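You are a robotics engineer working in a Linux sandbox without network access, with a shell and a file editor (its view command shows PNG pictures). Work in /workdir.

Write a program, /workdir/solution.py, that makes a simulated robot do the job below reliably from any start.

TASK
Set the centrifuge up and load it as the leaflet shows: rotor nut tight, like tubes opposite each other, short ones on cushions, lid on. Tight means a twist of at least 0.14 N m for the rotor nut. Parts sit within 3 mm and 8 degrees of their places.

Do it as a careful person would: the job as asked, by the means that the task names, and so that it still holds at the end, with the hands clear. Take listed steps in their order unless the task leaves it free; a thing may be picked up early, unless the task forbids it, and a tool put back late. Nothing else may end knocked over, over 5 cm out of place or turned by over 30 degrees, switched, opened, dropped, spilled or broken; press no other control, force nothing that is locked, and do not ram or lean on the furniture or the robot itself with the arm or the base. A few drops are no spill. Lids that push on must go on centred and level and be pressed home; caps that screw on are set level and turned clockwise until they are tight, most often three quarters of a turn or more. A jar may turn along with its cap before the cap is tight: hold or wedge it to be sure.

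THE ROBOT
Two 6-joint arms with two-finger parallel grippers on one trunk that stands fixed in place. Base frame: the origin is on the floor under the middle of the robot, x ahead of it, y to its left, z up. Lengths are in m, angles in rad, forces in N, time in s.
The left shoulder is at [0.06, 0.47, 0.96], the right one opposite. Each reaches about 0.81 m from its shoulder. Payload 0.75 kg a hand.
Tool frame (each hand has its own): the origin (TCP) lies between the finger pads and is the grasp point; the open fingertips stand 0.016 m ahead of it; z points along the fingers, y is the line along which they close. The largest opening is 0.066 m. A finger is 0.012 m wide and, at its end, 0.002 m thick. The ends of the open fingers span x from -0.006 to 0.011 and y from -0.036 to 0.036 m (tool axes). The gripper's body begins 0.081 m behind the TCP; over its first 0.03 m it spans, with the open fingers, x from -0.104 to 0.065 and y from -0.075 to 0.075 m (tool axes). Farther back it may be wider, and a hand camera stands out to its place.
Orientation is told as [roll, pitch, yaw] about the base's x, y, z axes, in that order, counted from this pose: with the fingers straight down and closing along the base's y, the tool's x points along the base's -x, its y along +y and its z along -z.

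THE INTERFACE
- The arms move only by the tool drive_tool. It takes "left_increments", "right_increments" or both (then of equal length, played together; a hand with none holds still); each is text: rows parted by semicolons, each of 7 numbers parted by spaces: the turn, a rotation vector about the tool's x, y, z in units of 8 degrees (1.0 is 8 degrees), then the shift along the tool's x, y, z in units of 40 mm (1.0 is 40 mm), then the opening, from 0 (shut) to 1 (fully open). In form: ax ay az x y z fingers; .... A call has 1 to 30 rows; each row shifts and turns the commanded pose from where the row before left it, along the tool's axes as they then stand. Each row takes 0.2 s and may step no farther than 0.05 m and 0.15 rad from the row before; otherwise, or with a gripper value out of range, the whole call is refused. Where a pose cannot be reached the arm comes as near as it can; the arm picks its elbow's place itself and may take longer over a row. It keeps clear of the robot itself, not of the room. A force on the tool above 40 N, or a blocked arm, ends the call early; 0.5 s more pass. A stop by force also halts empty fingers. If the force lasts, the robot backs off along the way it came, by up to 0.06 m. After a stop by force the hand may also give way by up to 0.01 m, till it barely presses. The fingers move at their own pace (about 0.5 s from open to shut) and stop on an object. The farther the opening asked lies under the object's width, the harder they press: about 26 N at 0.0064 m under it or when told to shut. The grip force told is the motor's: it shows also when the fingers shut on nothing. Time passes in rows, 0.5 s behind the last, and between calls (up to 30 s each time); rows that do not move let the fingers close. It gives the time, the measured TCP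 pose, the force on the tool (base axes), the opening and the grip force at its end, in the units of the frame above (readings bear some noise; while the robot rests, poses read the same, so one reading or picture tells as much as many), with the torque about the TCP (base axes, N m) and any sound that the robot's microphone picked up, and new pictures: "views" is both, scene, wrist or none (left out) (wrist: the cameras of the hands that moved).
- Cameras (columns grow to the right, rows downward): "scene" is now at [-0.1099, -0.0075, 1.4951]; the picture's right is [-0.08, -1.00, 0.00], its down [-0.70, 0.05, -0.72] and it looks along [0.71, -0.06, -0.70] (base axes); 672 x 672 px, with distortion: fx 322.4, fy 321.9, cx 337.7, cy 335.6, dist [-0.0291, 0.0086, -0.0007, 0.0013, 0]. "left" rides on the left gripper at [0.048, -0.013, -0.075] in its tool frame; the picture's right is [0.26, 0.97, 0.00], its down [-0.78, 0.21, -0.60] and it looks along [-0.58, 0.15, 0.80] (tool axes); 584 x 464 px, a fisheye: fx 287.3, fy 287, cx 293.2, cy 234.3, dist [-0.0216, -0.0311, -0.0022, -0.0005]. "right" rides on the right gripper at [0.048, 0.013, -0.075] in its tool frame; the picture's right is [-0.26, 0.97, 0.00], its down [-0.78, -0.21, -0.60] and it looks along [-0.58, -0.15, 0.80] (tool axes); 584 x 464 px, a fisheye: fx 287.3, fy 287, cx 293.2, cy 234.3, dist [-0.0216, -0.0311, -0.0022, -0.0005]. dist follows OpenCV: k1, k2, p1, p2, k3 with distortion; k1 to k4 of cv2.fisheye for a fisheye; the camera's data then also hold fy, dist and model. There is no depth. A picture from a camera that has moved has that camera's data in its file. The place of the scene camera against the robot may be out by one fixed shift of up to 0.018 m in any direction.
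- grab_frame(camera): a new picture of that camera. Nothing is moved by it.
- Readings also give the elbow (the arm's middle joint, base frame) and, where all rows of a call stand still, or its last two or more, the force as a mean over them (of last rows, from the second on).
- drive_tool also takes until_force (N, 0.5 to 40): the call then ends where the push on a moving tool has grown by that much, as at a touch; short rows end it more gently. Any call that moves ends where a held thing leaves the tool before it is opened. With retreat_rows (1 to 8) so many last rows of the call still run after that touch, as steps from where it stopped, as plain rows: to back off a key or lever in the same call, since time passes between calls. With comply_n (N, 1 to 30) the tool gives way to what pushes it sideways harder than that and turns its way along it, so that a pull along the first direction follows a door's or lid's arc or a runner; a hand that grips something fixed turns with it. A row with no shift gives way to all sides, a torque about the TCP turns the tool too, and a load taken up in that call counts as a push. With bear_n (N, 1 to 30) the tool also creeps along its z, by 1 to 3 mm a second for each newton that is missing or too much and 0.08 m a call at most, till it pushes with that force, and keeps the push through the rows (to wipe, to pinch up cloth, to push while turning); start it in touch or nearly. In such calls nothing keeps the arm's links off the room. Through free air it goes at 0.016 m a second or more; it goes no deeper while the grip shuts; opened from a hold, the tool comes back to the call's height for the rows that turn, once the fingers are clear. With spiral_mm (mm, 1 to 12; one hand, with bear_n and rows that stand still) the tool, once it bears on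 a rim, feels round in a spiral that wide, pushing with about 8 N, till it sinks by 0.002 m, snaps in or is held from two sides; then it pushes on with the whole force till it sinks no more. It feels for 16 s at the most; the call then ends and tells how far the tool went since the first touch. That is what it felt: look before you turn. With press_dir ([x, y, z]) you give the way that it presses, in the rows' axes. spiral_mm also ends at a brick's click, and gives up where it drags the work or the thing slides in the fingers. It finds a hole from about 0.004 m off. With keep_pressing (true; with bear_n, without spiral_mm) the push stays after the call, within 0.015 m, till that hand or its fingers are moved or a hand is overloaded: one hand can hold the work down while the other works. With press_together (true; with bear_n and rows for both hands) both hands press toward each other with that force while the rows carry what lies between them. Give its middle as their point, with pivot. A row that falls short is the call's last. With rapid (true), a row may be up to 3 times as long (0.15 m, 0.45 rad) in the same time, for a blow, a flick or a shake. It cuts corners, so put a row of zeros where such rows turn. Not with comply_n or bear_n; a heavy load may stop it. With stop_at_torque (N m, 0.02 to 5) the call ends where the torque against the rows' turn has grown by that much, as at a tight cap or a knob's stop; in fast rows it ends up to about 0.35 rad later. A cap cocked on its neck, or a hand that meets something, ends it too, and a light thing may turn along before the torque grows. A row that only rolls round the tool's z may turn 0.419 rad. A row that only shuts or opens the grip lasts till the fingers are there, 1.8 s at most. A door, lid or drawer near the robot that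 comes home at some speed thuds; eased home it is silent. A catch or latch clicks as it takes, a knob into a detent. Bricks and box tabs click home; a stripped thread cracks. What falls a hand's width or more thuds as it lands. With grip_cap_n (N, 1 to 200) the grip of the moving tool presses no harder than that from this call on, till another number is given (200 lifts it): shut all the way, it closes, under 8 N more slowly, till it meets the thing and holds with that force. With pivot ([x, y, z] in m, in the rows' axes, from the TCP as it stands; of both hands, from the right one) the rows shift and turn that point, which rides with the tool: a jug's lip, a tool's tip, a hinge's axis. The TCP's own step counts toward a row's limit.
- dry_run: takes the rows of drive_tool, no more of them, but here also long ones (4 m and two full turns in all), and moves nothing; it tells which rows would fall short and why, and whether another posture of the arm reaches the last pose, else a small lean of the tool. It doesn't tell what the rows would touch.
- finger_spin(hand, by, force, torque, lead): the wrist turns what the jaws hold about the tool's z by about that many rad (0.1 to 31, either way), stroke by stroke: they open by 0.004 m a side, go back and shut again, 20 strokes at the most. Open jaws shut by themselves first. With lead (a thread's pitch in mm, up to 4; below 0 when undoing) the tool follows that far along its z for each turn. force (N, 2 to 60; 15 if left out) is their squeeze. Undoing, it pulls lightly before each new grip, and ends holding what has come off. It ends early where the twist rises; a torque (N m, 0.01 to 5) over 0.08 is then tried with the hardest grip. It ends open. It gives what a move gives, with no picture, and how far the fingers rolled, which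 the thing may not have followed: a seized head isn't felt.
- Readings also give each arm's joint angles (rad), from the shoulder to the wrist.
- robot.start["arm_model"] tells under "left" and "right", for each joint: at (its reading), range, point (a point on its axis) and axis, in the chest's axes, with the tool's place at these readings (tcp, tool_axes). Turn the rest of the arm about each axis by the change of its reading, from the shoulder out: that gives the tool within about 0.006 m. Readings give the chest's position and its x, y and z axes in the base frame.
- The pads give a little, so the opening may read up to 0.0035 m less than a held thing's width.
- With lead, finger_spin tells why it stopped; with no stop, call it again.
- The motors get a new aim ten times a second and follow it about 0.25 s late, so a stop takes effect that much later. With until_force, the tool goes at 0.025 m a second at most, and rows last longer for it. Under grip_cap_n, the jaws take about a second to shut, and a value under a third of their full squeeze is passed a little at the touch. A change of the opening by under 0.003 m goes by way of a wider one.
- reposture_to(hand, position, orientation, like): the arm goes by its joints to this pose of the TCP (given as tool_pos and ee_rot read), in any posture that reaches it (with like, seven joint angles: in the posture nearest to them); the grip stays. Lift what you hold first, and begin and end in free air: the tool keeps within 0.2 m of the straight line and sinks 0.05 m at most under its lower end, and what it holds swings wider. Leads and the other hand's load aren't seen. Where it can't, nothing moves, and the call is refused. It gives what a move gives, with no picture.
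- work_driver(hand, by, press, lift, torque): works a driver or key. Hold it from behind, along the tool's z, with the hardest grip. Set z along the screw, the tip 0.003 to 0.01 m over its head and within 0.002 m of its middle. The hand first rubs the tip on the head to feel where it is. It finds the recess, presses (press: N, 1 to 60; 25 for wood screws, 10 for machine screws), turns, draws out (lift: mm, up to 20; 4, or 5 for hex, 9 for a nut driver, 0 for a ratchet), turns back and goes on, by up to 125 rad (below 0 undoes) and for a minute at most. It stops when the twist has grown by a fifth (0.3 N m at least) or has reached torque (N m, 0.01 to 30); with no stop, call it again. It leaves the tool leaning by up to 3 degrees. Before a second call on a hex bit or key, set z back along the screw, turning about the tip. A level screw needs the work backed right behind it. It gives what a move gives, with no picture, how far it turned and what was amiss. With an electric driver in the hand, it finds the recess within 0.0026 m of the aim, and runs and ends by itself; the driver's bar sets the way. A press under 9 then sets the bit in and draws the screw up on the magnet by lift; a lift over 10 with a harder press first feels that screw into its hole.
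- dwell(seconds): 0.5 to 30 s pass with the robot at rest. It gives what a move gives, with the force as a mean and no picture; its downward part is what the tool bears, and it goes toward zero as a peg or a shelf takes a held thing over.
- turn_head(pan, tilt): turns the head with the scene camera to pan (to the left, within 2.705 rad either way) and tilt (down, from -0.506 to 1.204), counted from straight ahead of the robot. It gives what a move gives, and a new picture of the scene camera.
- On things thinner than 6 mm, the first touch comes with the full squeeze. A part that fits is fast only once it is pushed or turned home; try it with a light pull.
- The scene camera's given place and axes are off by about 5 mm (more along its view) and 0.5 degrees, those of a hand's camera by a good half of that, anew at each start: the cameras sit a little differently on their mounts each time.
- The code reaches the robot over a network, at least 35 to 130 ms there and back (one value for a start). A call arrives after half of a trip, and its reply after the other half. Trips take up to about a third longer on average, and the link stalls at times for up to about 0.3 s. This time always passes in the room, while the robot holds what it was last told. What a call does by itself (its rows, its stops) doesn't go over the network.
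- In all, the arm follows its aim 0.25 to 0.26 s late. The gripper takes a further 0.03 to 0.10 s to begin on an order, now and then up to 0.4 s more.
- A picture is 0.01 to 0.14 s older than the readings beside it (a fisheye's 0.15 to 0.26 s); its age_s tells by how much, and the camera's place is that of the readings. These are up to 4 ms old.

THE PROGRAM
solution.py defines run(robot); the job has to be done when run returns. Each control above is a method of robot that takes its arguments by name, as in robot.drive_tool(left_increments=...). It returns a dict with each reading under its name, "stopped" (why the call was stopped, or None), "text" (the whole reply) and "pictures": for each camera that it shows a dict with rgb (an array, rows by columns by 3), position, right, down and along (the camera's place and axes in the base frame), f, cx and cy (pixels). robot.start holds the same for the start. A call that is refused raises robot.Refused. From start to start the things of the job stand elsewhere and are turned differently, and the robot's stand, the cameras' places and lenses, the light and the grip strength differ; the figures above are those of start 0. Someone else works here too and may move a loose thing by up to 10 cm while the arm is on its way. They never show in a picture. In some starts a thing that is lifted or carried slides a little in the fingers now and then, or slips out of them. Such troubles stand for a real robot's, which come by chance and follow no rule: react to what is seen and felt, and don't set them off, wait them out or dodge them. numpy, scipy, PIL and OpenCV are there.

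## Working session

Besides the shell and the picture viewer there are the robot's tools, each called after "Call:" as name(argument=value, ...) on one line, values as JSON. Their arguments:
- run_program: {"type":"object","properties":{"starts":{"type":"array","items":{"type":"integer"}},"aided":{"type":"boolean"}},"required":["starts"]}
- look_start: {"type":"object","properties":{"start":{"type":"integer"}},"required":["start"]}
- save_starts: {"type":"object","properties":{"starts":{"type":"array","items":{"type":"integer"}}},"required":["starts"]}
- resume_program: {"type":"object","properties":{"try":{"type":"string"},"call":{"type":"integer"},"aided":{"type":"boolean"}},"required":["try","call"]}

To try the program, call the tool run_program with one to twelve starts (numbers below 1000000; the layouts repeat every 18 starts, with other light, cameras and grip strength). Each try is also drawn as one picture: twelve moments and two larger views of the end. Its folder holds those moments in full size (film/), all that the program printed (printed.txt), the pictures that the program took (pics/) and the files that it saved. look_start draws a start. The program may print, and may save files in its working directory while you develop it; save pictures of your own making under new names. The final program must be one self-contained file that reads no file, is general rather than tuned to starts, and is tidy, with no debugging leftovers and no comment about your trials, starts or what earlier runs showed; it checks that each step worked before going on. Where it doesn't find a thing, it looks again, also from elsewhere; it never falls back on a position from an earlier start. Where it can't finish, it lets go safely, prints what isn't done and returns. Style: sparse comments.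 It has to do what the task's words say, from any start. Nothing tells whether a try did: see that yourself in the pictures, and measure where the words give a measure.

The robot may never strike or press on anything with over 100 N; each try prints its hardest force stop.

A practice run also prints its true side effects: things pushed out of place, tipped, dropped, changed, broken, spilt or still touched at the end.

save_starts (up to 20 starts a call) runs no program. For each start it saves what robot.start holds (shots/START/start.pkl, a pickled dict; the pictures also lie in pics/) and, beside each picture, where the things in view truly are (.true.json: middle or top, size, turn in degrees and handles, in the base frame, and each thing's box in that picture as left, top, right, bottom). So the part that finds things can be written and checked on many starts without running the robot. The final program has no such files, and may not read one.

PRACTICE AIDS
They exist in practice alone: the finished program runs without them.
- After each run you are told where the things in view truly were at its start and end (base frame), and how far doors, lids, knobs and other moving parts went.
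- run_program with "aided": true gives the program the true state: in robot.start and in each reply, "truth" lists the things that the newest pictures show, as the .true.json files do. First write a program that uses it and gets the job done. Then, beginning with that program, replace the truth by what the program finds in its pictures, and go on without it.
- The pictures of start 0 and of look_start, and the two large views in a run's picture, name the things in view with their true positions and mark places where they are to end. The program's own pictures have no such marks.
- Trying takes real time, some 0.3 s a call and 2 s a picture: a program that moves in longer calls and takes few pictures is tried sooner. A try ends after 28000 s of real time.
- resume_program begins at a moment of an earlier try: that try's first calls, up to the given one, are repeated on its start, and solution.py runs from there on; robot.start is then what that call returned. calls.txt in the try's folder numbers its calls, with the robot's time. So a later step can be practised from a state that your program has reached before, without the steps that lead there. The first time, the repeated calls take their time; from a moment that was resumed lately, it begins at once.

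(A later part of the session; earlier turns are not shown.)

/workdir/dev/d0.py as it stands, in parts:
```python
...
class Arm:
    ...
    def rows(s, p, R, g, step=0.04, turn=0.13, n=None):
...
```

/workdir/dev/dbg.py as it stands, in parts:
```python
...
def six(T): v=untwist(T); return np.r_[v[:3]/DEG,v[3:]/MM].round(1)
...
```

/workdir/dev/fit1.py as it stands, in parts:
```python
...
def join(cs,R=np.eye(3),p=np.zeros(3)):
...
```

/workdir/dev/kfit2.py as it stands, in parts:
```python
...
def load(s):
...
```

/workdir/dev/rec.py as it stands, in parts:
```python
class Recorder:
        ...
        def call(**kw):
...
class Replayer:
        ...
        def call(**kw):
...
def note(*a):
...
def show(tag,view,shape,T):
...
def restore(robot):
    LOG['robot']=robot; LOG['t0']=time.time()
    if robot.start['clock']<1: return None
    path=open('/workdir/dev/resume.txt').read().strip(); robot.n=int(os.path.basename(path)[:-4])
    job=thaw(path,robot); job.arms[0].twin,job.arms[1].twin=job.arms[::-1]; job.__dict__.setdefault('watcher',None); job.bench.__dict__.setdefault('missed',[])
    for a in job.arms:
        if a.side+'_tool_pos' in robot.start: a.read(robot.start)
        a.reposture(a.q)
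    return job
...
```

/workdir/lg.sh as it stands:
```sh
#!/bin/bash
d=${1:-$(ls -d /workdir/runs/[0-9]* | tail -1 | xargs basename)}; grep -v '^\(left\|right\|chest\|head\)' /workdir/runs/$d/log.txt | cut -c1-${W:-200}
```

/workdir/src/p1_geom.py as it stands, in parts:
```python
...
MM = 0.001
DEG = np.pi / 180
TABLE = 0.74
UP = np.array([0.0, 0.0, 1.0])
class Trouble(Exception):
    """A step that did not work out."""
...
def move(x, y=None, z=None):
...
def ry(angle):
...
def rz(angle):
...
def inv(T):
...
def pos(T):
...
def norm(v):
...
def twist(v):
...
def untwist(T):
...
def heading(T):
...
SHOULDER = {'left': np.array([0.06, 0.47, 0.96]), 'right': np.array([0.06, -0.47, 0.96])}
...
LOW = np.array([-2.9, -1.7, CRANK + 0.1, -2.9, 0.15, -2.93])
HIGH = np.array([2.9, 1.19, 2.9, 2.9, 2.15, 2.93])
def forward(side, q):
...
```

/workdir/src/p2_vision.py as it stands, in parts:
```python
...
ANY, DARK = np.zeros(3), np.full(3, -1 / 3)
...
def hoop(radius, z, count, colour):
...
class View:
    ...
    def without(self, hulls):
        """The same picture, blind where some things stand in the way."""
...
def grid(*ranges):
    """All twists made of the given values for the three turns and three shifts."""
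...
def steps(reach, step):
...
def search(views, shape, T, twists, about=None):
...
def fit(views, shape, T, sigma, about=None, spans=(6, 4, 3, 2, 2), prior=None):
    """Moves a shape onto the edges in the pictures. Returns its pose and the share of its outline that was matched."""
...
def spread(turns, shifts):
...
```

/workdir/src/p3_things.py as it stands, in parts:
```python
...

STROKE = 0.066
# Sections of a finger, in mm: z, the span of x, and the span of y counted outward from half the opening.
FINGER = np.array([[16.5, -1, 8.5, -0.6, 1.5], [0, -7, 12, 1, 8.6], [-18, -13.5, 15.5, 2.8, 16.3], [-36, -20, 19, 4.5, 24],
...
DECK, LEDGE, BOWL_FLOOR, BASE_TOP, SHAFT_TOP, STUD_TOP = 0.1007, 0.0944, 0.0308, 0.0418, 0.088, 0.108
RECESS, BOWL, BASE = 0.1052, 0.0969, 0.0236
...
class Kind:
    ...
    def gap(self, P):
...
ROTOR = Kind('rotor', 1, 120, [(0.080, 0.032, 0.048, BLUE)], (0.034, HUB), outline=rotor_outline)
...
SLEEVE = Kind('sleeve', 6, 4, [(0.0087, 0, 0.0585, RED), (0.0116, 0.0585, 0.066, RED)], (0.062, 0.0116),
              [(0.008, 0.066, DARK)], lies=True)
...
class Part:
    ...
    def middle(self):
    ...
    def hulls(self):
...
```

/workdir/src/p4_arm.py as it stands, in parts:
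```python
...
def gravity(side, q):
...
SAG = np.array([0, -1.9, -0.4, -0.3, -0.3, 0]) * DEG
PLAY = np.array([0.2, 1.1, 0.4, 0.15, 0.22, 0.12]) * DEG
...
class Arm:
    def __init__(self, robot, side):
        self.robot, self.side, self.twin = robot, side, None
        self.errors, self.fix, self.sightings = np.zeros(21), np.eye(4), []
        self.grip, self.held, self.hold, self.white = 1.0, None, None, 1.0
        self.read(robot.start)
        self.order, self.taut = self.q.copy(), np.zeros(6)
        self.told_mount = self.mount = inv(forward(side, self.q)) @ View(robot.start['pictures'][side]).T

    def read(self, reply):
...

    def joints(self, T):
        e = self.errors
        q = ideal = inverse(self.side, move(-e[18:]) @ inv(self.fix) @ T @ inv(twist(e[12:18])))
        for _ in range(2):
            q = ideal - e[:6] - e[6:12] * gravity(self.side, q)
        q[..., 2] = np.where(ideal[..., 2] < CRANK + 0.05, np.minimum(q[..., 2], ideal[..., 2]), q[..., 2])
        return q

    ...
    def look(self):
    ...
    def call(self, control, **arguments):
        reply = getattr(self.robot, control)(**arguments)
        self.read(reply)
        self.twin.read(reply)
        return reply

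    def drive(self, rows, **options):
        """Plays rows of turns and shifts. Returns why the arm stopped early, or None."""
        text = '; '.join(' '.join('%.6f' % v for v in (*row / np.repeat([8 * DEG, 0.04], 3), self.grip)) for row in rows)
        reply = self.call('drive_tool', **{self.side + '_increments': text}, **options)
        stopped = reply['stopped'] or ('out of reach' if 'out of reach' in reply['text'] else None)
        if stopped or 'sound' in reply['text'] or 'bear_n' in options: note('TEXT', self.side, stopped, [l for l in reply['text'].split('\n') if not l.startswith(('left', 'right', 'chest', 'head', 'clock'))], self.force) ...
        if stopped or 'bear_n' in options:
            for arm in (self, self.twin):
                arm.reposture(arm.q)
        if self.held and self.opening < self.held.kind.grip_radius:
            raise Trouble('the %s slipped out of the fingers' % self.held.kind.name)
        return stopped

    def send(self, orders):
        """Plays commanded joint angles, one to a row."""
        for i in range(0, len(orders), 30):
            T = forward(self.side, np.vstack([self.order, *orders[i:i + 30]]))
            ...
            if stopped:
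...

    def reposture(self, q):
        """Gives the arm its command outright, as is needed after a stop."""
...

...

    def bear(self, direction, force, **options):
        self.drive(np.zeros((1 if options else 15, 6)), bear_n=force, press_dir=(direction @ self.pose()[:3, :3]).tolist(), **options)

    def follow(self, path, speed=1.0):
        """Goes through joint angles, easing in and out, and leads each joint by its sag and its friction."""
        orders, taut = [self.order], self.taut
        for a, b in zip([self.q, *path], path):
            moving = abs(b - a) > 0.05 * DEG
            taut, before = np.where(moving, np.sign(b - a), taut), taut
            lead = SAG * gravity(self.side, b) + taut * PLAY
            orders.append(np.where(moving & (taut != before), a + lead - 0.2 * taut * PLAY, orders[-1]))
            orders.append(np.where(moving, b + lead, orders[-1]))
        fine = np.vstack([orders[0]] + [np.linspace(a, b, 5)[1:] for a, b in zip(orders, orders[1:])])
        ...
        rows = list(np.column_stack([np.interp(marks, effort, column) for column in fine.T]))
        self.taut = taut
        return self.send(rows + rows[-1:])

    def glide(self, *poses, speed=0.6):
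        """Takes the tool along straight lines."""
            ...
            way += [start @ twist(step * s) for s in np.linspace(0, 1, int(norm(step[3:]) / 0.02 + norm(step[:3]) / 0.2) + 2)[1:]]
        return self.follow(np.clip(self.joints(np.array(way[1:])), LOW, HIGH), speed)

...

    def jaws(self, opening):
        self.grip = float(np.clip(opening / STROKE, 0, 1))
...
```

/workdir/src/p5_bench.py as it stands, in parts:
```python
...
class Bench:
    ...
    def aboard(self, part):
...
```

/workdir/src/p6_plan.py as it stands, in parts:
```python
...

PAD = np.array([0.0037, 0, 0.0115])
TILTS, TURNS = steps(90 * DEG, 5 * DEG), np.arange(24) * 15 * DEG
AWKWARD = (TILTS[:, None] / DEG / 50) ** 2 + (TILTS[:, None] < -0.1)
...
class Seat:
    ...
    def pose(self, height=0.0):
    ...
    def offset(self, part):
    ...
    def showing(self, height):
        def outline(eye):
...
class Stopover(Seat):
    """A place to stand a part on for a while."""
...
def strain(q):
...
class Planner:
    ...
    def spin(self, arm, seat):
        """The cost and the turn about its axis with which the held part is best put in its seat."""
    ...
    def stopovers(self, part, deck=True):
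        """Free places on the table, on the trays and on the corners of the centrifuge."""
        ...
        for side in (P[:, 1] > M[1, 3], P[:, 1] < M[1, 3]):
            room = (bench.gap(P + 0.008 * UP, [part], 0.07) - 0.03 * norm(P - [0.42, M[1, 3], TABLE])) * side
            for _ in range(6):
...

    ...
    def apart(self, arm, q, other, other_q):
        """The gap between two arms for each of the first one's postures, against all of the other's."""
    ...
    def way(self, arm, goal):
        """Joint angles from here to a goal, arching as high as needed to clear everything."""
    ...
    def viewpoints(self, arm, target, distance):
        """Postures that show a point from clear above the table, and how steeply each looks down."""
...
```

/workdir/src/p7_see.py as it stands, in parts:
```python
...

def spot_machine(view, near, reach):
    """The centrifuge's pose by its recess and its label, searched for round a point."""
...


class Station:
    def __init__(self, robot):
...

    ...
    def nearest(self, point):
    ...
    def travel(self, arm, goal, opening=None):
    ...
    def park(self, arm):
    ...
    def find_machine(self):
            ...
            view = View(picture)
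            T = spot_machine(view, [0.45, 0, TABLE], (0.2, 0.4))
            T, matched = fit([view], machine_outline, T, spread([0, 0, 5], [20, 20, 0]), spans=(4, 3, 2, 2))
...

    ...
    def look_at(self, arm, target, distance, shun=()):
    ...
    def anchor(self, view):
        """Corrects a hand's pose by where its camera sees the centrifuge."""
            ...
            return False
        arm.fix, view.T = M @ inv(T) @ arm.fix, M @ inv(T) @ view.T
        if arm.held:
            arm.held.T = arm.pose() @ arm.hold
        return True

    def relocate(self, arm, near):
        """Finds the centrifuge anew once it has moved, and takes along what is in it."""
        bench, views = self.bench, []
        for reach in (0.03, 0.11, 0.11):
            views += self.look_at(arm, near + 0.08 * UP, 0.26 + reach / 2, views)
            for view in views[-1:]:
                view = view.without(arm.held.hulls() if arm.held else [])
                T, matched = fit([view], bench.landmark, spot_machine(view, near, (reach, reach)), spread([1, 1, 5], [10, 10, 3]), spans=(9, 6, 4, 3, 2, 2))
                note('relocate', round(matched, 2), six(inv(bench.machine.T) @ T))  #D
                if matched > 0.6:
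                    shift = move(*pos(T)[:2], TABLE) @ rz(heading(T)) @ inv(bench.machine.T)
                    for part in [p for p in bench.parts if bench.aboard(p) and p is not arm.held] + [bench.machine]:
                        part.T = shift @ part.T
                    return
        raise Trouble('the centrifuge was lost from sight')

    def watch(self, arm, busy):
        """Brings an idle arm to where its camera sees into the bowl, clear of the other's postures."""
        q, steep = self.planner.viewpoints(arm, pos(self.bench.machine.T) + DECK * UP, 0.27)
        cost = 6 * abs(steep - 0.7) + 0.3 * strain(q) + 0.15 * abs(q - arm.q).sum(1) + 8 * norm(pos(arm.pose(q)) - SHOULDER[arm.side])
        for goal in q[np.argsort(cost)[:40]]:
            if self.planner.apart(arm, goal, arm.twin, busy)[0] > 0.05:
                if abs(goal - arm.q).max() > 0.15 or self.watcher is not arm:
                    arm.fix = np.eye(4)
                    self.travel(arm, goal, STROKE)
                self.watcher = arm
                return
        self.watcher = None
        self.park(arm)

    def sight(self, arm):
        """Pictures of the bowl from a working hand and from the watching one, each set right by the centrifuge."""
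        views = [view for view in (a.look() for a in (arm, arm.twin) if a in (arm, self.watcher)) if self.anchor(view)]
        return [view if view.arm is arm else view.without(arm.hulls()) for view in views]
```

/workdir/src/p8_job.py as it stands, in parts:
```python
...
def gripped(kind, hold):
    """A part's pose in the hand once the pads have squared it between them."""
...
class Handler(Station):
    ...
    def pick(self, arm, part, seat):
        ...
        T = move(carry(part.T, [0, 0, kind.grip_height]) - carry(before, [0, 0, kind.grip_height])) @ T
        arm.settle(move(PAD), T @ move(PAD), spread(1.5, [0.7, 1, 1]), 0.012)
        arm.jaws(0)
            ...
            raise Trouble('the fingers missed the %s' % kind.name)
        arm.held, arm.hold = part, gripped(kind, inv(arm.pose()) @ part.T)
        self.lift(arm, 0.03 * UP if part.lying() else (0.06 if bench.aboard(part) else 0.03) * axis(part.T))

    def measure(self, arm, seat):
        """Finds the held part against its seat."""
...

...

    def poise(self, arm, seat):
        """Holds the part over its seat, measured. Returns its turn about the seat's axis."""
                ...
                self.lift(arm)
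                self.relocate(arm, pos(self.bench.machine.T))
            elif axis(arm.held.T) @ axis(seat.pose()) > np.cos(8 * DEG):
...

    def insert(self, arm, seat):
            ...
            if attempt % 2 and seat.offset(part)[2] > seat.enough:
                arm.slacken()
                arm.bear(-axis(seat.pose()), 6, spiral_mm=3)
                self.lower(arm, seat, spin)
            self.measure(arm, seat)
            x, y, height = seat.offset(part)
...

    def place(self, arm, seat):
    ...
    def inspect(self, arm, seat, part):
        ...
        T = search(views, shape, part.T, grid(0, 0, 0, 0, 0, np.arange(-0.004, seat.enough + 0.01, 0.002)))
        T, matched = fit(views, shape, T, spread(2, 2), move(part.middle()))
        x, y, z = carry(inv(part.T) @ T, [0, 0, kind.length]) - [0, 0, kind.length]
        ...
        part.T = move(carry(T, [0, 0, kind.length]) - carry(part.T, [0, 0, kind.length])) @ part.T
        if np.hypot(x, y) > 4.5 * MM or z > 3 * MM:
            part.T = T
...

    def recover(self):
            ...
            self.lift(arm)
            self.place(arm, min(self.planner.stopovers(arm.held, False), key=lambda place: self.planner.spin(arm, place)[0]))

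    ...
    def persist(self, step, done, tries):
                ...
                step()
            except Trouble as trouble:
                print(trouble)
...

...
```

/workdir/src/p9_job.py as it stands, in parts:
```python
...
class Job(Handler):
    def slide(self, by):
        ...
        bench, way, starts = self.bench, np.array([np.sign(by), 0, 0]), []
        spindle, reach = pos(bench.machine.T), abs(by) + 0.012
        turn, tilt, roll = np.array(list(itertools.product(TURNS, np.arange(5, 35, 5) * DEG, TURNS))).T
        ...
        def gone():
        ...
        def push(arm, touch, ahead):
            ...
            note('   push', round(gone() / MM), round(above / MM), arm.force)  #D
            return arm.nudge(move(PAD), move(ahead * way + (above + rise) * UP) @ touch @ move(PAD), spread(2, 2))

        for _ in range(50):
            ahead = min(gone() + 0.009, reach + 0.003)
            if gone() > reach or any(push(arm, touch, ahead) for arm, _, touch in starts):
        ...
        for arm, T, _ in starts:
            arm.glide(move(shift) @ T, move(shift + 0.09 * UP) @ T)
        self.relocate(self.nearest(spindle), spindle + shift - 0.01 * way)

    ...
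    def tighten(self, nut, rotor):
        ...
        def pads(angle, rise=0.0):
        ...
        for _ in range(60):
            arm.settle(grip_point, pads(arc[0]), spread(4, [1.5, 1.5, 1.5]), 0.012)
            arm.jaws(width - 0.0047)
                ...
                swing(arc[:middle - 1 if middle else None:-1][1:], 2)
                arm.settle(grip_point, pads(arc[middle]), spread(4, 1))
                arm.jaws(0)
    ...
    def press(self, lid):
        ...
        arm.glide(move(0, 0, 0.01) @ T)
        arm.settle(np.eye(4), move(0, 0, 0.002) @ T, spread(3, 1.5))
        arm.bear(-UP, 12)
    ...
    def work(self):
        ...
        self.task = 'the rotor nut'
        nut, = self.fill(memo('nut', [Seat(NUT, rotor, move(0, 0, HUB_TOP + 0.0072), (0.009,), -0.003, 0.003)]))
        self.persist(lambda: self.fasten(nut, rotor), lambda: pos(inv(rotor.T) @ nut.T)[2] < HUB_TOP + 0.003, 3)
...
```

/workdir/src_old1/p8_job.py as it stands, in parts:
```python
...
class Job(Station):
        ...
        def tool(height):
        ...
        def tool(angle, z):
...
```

```bash
cd /workdir && cp -r src src_old2 && python3 - <<'EOF'
import re
p='src/p4_arm.py'; s=open(p).read()
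s=s.replace("self.order, self.taut = self.q.copy(), np.zeros(6)","self.order, self.taut, self.bias = self.q.copy(), np.zeros(6), np.zeros(6)")
a=s.index("    def drive(self, rows"); b=s.index("    def send(self, orders)")
s=s[:a]+'''    def carry_on(self, stopped):
        """Takes up the commands again after a stop, and checks that the fingers still hold their part."""
        if stopped:
            for arm in (self, self.twin):
                arm.reposture(arm.q)
        if self.held and self.opening < self.held.kind.grip_radius:
            raise Trouble('the %s slipped out of the fingers' % self.held.kind.name)
        return stopped

    def drive(self, rows, **options):
        """Plays rows of turns and shifts. Returns why the arm stopped early, or None."""
        text = '; '.join(' '.join('%.6f' % v for v in (*row / np.repeat([8 * DEG, 0.04], 3), self.grip)) for row in rows)
        reply = self.call('drive_tool', **{self.side + '_increments': text}, **options)
        stopped = reply['stopped'] or ('out of reach' if 'out of reach' in reply['text'] else None)
        if stopped or 'sound' in reply['text'] or 'bear_n' in options: note('TEXT', self.side, stopped, [l for l in reply['text'].split('\\n') if not l.startswith(('left', 'right', 'chest', 'head', 'clock'))], self.force)  #D
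        return self.carry_on(stopped or 'bear_n' in options)

'''+s[b:]
a=s.index("    def reposture(self, q)"); b=s.index("    def bear(self")
s=s[:a]+'''    def lead(self, q):
        """How far the command must lie ahead of the joints for their sag, their friction and the load."""
        return SAG * gravity(self.side, q) + self.taut * PLAY + self.bias

    def reposture(self, q):
        """Gives the arm its command outright, which is more exact than rows are."""
        self.taut = np.sign(np.round((q - self.q) / (0.06 * DEG)))
        order = np.clip(q + self.lead(q), LOW - 0.03, HIGH + 0.03)
        T = forward(self.side, order) @ ry(np.pi)
        try:
            reply = self.call('reposture_to', hand=self.side, position=pos(T).tolist(), like=np.insert(order, 2, 0).tolist(),
                              orientation=Rotation.from_matrix(T[:3, :3]).as_euler('xyz').tolist())
        except self.robot.Refused as refusal:
            note('REFUSED', refusal)  #D
            return None if q is self.q else self.send(list(np.linspace(self.order, order, 4)[1:]))
        self.order = self.order if reply['stopped'] else order
        if reply['stopped'] or 'sound' in reply['text']: note('TEXT', self.side, reply['stopped'], [l for l in reply['text'].split('\\n') if not l.startswith(('left', 'right', 'chest', 'head', 'clock'))], self.force)  #D
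        return reply['stopped']

    def slacken(self):
        self.bias = np.zeros(6)
        self.reposture(self.q)

'''+s[b:]
s=s.replace('''        self.read(reply)
        self.twin.read(reply)
        return reply''','''        for arm in (self, self.twin):
            arm.read(reply)
            arm.order = arm.q if reply['stopped'] else arm.order
        return reply''')
s=s.replace('''        orders, taut = [self.order], self.taut
        for a, b in zip([self.q, *path], path):
            moving = abs(b - a) > 0.05 * DEG
            taut, before = np.where(moving, np.sign(b - a), taut), taut
            lead = SAG * gravity(self.side, b) + taut * PLAY
            orders.append(np.where(moving & (taut != before), a + lead - 0.2 * taut * PLAY, orders[-1]))
            orders.append(np.where(moving, b + lead, orders[-1]))''','''        orders = [self.order]
        for a, b in zip([self.q, *path], path):
            moving = abs(b - a) > 0.05 * DEG
            self.taut, before = np.where(moving, np.sign(b - a), self.taut), self.taut
            orders.append(np.where(moving & (self.taut != before), a + self.lead(b) - 0.2 * self.taut * PLAY, orders[-1]))
            orders.append(np.where(moving, b + self.lead(b), orders[-1]))''')
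s=s.replace("        self.taut = taut\n        return self.send(rows + rows[-1:])","        return self.send(rows + rows[-1:])")
a=s.index("        return self.follow(np.clip(self.joints(np.array(way[1:]))"); b=s.index("    def jaws(")
s=s[:a]+'''        path = np.clip(self.joints(np.array(way[1:])), LOW, HIGH)
        if not self.follow(path, speed):
            self.bias = self.bias + 0.5 * np.clip(path[-1] - self.q, -DEG, DEG)

    def nudge(self, T, gain=0.35):
        """One small step to a tool pose; what the joints fall short is added to their lead."""
        q = np.clip(self.joints(T), LOW, HIGH)
        stopped = self.carry_on(self.reposture(q))
        self.bias = self.bias + gain * (q - self.q)
        return stopped

    def settle(self, goal, leeway, stride=0.012):
        """Nudges the pads down onto a pose, in the axes of the tool."""
        for attempt in range(8):
            miss = untwist(inv(goal @ move(PAD)) @ self.pose() @ move(PAD))
            note('   settle', six(twist(miss)), self.force)  #D
            if norm(miss / leeway) < 1.2 + 0.2 * attempt:
                break
            above = self.pose()[2, 3] - goal[2, 3]
            self.nudge(move(max(above - stride, 0) * UP) @ goal)

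'''+s[b:]
s=s.replace('''"""Nudges the pads down onto a pose, in the axes of the tool."""''','''"""Nudges the tool down to a pose, till the pads are within some leeway of theirs."""''')
open(p,'w').write(s)

p='src/p6_plan.py'; s=open(p).read()
s=s.replace("PAD = np.array([0.0037, 0, 0.0115])\n","")
s=s.replace("room = (bench.gap(P + 0.008 * UP, [part], 0.07) -","room = (bench.gap(P + 0.008 * UP, [part], part.kind.radius + 0.06) -")
open(p,'w').write(s)
p='src/p3_things.py'; s=open(p).read()
s=s.replace("STROKE = 0.066\n","STROKE, PAD = 0.066, np.array([0.0037, 0, 0.0115])\n")
open(p,'w').write(s)

p='src/p7_see.py'; s=open(p).read()
a=s.index("def spot_machine"); b=s.index("class Station")
s=s[:a]+'''def spot_machine(view, near, reach, swing):
    """The centrifuge's pose by its recess and its label, searched for round a pose."""
    shifts = grid(0, 0, 0, *(steps(r, 5 * MM if r > 0.15 else 4 * MM) for r in reach), 0)
    T = search([view], lambda eye: hoop(RECESS, DECK, 60, DARK), near, shifts)
    return search([view], label_outline, T, grid(0, 0, steps(swing, 0.03), 0, 0, 0))


'''+s[b:]
s=s.replace("spot_machine(view, [0.45, 0, TABLE], (0.2, 0.4))","spot_machine(view, move(0.45, 0, TABLE), (0.2, 0.4), np.pi)")
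a=s.index("    def relocate(");
s=s[:a]+'''    def relocate(self, arm, near):
        """Finds the centrifuge anew once it has moved, and takes along what is in it."""
        bench, views = self.bench, []
        for reach in (0.03, 0.11, 0.11):
            views += self.look_at(arm, pos(near) + 0.08 * UP, 0.26 + reach / 2, views)
            for view in views[-1:]:
                view = view.without(arm.twin.hulls() + (arm.twin.held.hulls() if arm.twin.held else []))
                T = spot_machine(view, near, (reach, reach), 0.6)
                T, matched = fit([view], bench.landmark, T, spread([1, 1, 5], [10, 10, 3]), spans=(9, 6, 4, 3, 2, 2))
                note('relocate', round(matched, 2), six(inv(bench.machine.T) @ T))  #D
                if matched > 0.6:
                    shift = move(*pos(T)[:2], TABLE) @ rz(heading(T)) @ inv(bench.machine.T)
                    for part in [p for p in bench.parts if bench.aboard(p) and p is not arm.twin.held] + [bench.machine]:
                        part.T = shift @ part.T
                    return
        raise Trouble('the centrifuge was lost from sight')

    def watch(self, arm, busy):
        """Brings an idle arm to where its camera sees into the bowl, clear of the other's postures."""
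        target = pos(self.bench.machine.T) + DECK * UP
        q, steep = map(np.concatenate, zip(*(self.planner.viewpoints(arm, target, d) for d in (0.27, 0.32, 0.38))))
        eye = pos(arm.pose(q) @ arm.mount)
        cost = (6 * abs(steep - 0.7) + 0.3 * strain(q) + 0.15 * abs(q - arm.q).sum(1) + 15 * norm(eye - target)
                + 8 * norm(pos(arm.pose(q)) - SHOULDER[arm.side]))
        busy = np.vstack([busy, self.planner.way(arm.twin, busy[0])[::3]])
        for goal in q[np.argsort(cost)[:120]]:
            if self.planner.apart(arm, goal, arm.twin, busy)[0] > 0.06:
                if abs(goal - arm.q).max() > 0.15 or self.watcher is not arm:
                    arm.fix = np.eye(4)
                    self.travel(arm, goal, STROKE)
                self.watcher = arm
                return
        note('no watcher')  #D
        self.watcher = None
        self.park(arm)

    def sight(self, arm, own=None):
        """Pictures of the bowl from a working hand and from the watching one, each set right by the centrifuge."""
        views = [own or arm.look()] + ([arm.twin.look()] if self.watcher is arm.twin else [])
        return [view if view.arm is arm else view.without(arm.hulls()) for view in views if self.anchor(view)]
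'''
s=s.replace("        arm.fix, view.T = M @ inv(T) @ arm.fix, M @ inv(T) @ view.T\n        if arm.held:\n            arm.held.T = arm.pose() @ arm.hold\n","        arm.correct(M @ inv(T))\n        view.T = M @ inv(T) @ view.T\n")
open(p,'w').write(s)
p='src/p4_arm.py'; s=open(p).read()
s=s.replace("    def joints(self, T):","""    def correct(self, motion):
        self.fix = motion @ self.fix
        if self.held:
            self.held.T = self.pose() @ self.hold

    def joints(self, T):""")
s=s.replace("self.grip, self.held, self.hold, self.white = 1.0, None, None, 1.0","self.grip, self.held, self.hold, self.source, self.white = 1.0, None, None, None, 1.0")
open(p,'w').write(s)

p='src/p8_job.py'; s=open(p).read()
s=s.replace("arm.settle(move(PAD), T @ move(PAD), spread(1.5, [0.7, 1, 1]), 0.012)","arm.settle(T, spread(1.5, [0.7, 1, 1]))")
s=s.replace("arm.held, arm.hold = part, gripped(kind, inv(arm.pose()) @ part.T)","arm.held, arm.hold, arm.source = part, gripped(kind, inv(arm.pose()) @ part.T), pos(part.T)")
a=s.index("    def measure("); b=s.index("    def poise(")
s=s[:a]+'''    def find_held(self, arm, views, seat):
        """The pose of the held part in pictures, also where it has slid in the fingers."""
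        part = arm.held
        shape, about, sigma = seat.showing(seat.offset(part)[2]), arm.pose() @ move(PAD), spread([1.5, 4, 1.5], [2, 1, 2])
        T = search(views, shape, part.T, grid(0, 0, steps(0.3, 0.03), 0, 0, 0)) if part.kind is ROTOR else part.T
        T, matched = fit(views, shape, T, sigma, about, (8, 6, 4, 3, 2, 2))
        if matched < 0.75:
            slid = search(views, shape, T, grid(0, steps(0.35, 0.05), 0, steps(0.008, 0.002), 0, steps(0.01, 0.002)), about)
            slid, better = fit(views, shape, slid, sigma, about)
            note('  slid %.2f %.2f' % (matched, better), six(inv(about) @ slid @ inv(T) @ about))  #D
            if better > matched + 0.08:
                T, matched = slid, better
        for v in views: show('held', v, shape, T)  #D
        note('  held %.2f' % matched, [len(v.outline(shape, T)) for v in views], six(inv(about) @ T @ inv(part.T) @ about), 'to seat', six(inv(seat.pose()) @ T))  #D
        return T

    def measure(self, arm, seat):
        """Finds the held part against its seat."""
        part, own = arm.held, arm.look()
        views = [own] if isinstance(seat, Stopover) else self.sight(arm, own)
        if not views:
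            return False
        if seat.host.kind is SLEEVE:
            clear, host = [view.without(part.hulls()) for view in views], seat.host
            T, matched = fit(clear, collar_outline, host.T, spread(0, [0.7, 0.7, 0.3]), spans=(3, 2, 2))
            note('  host %.2f' % matched, six(inv(host.T) @ T))  #D
            host.T = T if matched > 0.6 else host.T
        arm.correct(np.eye(4))
        part.T = self.find_held(arm, views if own in views else [own], seat)
        arm.hold = inv(arm.pose()) @ part.T
        if own not in views:
            shape = seat.showing(seat.offset(part)[2])
            T, matched = fit(views, shape, part.T, spread(0.5, [3, 3, 2]), move(part.middle()), (8, 6, 4, 3, 2, 2))
            for v in views: show('held', v, shape, T)  #D
            note('  watched %.2f' % matched, [len(v.outline(shape, T)) for v in views], six(inv(part.T) @ T), 'to seat', six(inv(seat.pose()) @ T))  #D
            arm.correct(T @ inv(part.T))
        return True

    def lower(self, arm, seat, spin):
        """Feeds the held part down its seat's axis till it is in or meets something."""
        owed, waits, free = 0.0, 0, arm.bias
        for _ in range(60):
            x, y, height = seat.offset(arm.held)
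            note('   lower', six(inv(seat.pose() @ spin) @ arm.held.T), arm.force, round(owed / MM))  #D
            free = arm.bias if owed < MM else free
            if height < seat.release + MM or owed > 7 * MM:
                break
            above = [height - rim for rim in seat.rims if height > rim]
            step = min(7 * MM, height - seat.release + MM, *(d - 2 * MM if d > 3.5 * MM else 5 * MM for d in above))
            if above and min(above) < 3.5 * MM and np.hypot(x, y) > (0.5 + 0.1 * waits) * MM:
                step, waits = 0, waits + 1
            give = 0 if above else 0.5
            if arm.nudge(seat.pose() @ move(give * x, give * y, height - step) @ spin @ inv(arm.hold)):
                break
            owed = max(0, owed + 0.7 * step - height + seat.offset(arm.held)[2])
        arm.bias = free

'''+s[b:]
s=s.replace("self.relocate(arm, pos(self.bench.machine.T))","self.relocate(arm.twin, self.bench.machine.T)")
s=s.replace("T, matched = fit(views, shape, T, spread(2, 2), move(part.middle()))","T, matched = fit(views, shape, T, spread(1, 1), move(part.middle()))")
s=s.replace("or z > 3 * MM:","or z > min(seat.enough, 4 * MM):")
s=s.replace("            self.place(arm, min(self.planner.stopovers(arm.held, False), key=lambda place: self.planner.spin(arm, place)[0]))",
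"""            places = self.planner.stopovers(arm.held, False) or [Stopover(arm.held.kind, arm.source)]
            self.place(arm, min(places, key=lambda place: self.planner.spin(arm, place)[0]))""")
s=s.replace("            except Trouble as trouble:","            except (Trouble, self.robot.Refused) as trouble:")
open(p,'w').write(s)

p='src/p9_job.py'; s=open(p).read()
s=s.replace("abs(by) + 0.012","abs(by) + 0.009")
s=s.replace("return arm.nudge(move(PAD), move(ahead * way + (above + rise) * UP) @ touch @ move(PAD), spread(2, 2))","return arm.nudge(move(ahead * way + (above + rise) * UP) @ touch, 0.6)")
s=s.replace("            ahead = min(gone() + 0.009, reach + 0.003)","            ahead = min(gone() + 0.008, reach + 0.002)")
s=s.replace("            arm.glide(move(shift) @ T, move(shift + 0.09 * UP) @ T)\n        self.relocate(self.nearest(spindle), spindle + shift - 0.01 * way)","            arm.slacken()\n        for arm, T, _ in starts:\n            arm.glide(move(shift) @ T, move(shift + 0.09 * UP) @ T)\n        self.relocate(self.nearest(spindle), move(shift - 0.007 * way) @ bench.machine.T)")
s=s.replace("arm.settle(grip_point, pads(arc[0]), spread(4, [1.5, 1.5, 1.5]), 0.012)","arm.settle(pads(arc[0]) @ inv(grip_point), spread(4, 1.5))")
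s=s.replace("arm.settle(grip_point, pads(arc[middle]), spread(4, 1))","arm.settle(pads(arc[middle]) @ inv(grip_point), spread(4, 1))")
s=s.replace("arm.settle(np.eye(4), move(0, 0, 0.002) @ T, spread(3, 1.5))","arm.settle(move(0, 0, 0.002) @ T, spread(3, 1.5))")
s=s.replace("(0.009,), -0.003, 0.003)","(0.009,), -0.003, 0.0045)")
open(p,'w').write(s)
EOF
sed -i "s/        a.reposture(a.q)/        a.__dict__.setdefault('bias',np.zeros(6)); a.reposture(a.q)/" dev/rec.py
./mk.sh; ls runs/025_start6/snap runs/025_start4/snap; echo /workdir/runs/025_start6/snap/0058.pkl > dev/resume.txt; sed -n 55,62p runs/025_start6/calls.txt | cut -c1-150
```

```text
runs/025_start4/snap:
0057.pkl
0090.pkl
0292.pkl

runs/025_start6/snap:
0058.pkl
0116.pkl
55 141.0 s grab_frame
56 143.6 s drive_tool
57 143.7 s grab_frame
58 148.1 s drive_tool
59 172.1 s drive_tool
60 172.1 s grab_frame
61 175.6 s drive_tool
62 175.7 s grab_frame
```

Call:
resume_program(try="025_start6", call=58, aided=true)

```text
start 6: the simulator could not run this start; take another
```

```bash
cd /workdir; ls runs | tail -3; ls runs/$(ls runs | tail -1); ./lg.sh | tail -30
```

```text
026_start4
027_start4
028_start6
calls.pkl
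log.txt
pics
printed.txt
show
snap
solution.py
243  386    settle [-0.1  0.3  0.4  2.5  1.5 -0.5] [-4.8  5.4 -0.2]
244  386    settle [-0.2  0.1  0.2  0.5  0.4  0.7] [-4.7  6.3 -0.4]
245  388 gripped [ 0.3  0.3 -0.7] 69.8 [-3.1  3.2  1.1] [-0.08  0.07  0.  ] 0.02 26.7
246  398 turned [-1.9  1.5 -1.1] -70.3 [-8.4  5.9 -0.3] [ 0.03 -0.17  0.09] 0.03 26.7
248  403    settle [ 0.1  0.2  0.1  1.1 -0.4  0.7] [-4.2  6.   1.7]
249  404 gripped [-0.5  0.  -0.9] 70.2 [-2.4  4.8  2. ] [0.01 0.08 0.02] 0.00 27.2
250  414 turned [-1.6  2.2 -1.6] -70.0 [-7.7  5.4  0.4] [ 0.1  -0.06  0.09] 0.09 27.2
252  418    settle [ 0.   0.1  0.1  0.7  0.3 -0.3] [-3.9  6.5  0.2]
253  419 gripped [-0.9 -0.1 -0.1] 69.9 [-3.2  6.3  2.5] [-0.05 -0.16 -0.09] -0.04 26.9
254  429 turned [-3.8 -1.7 -0.4] -69.8 [-7.5  1.5 -0.6] [-0.04 -0.11  0.18] 0.13 26.9
256  433    settle [-0.1  0.   0.2  0.7 -0.3  0.2] [-3.   3.8  1.3]
258  437 proof [ 0.3 -0.4 -0.3] 18.3 [ 5.  -5.9 -1.9] [0.45 0.   0.38] 0.20 26.3
259  440 proof [ 0.4 -0.6 -0.4] 16.0 [ 4.6 -5.   0.4] [0.26 0.1  0.45] 0.37 26.3
264  447   anchor left 0.95 283 [-0.8  5.7 -3.2 -8.6  0.5 -0.5]
264  447   anchor right 0.65 344 [ 0.   0.  -0.   0.  -0.  -0.1]
264  448 nut 0.87 [ 0.1  0.7  0.  -0.4  0.2  1.4]
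266  451   anchor left 0.93 288 [-0.1 -0.   0.  -0.  -0.2  0.1]
266  451   anchor right 0.64 338 [-0.  -0.  -0.   0.1 -0.   0.1]
266  452 align 0.64 [-0.1 -0.1  0.   0.  -0.1 -0. ]
266  452 snapshot 452
266  457 options sleeve [0.32 0.47 0.75] [(np.float64(0.1), 'l', 'sleeve', [0.497, 0.033, 0.778])]
268  465 far sleeve left 1.00 0.95 58 [  1.8  -2.2  -1.3 320.9 470.1 745.2] [-2.5 -0.9 -0.5]
268  466   grip 0.1 [  0.  175.    0.   -1.7   0.   73.3] [-0.01  0.1   2.37  0.06  0.69  0.05]
270  469   near 0.86 85 [-3.3 -2.2 -2.4] [ -0.2   0.4  -0.9 317.7 467.9 742.8]
270  469    settle [ -0.1   0.4   0.    1.1   3.  -29.7] [ 1.5 -0.6  1.6]
271  470    settle [ -0.1   0.3   0.3   0.2  -0.  -17.8] [ 1.3 -0.4  1.9]
272  471    settle [-0.3  0.  -0.3  0.2  0.4 -6.2] [1.2 0.9 2.9]
273  471    settle [-0.2 -0.  -0.2 -0.2 -0.2 -0.2] [0.6 0.2 3. ]
274  473   shut 21.9 [-0.2  0.  -0.  -0.  -0.  -0.3]
275  476 place sleeve 0.0 [ 0.86  0.46  1.51 -0.19  0.72  0.04]
```

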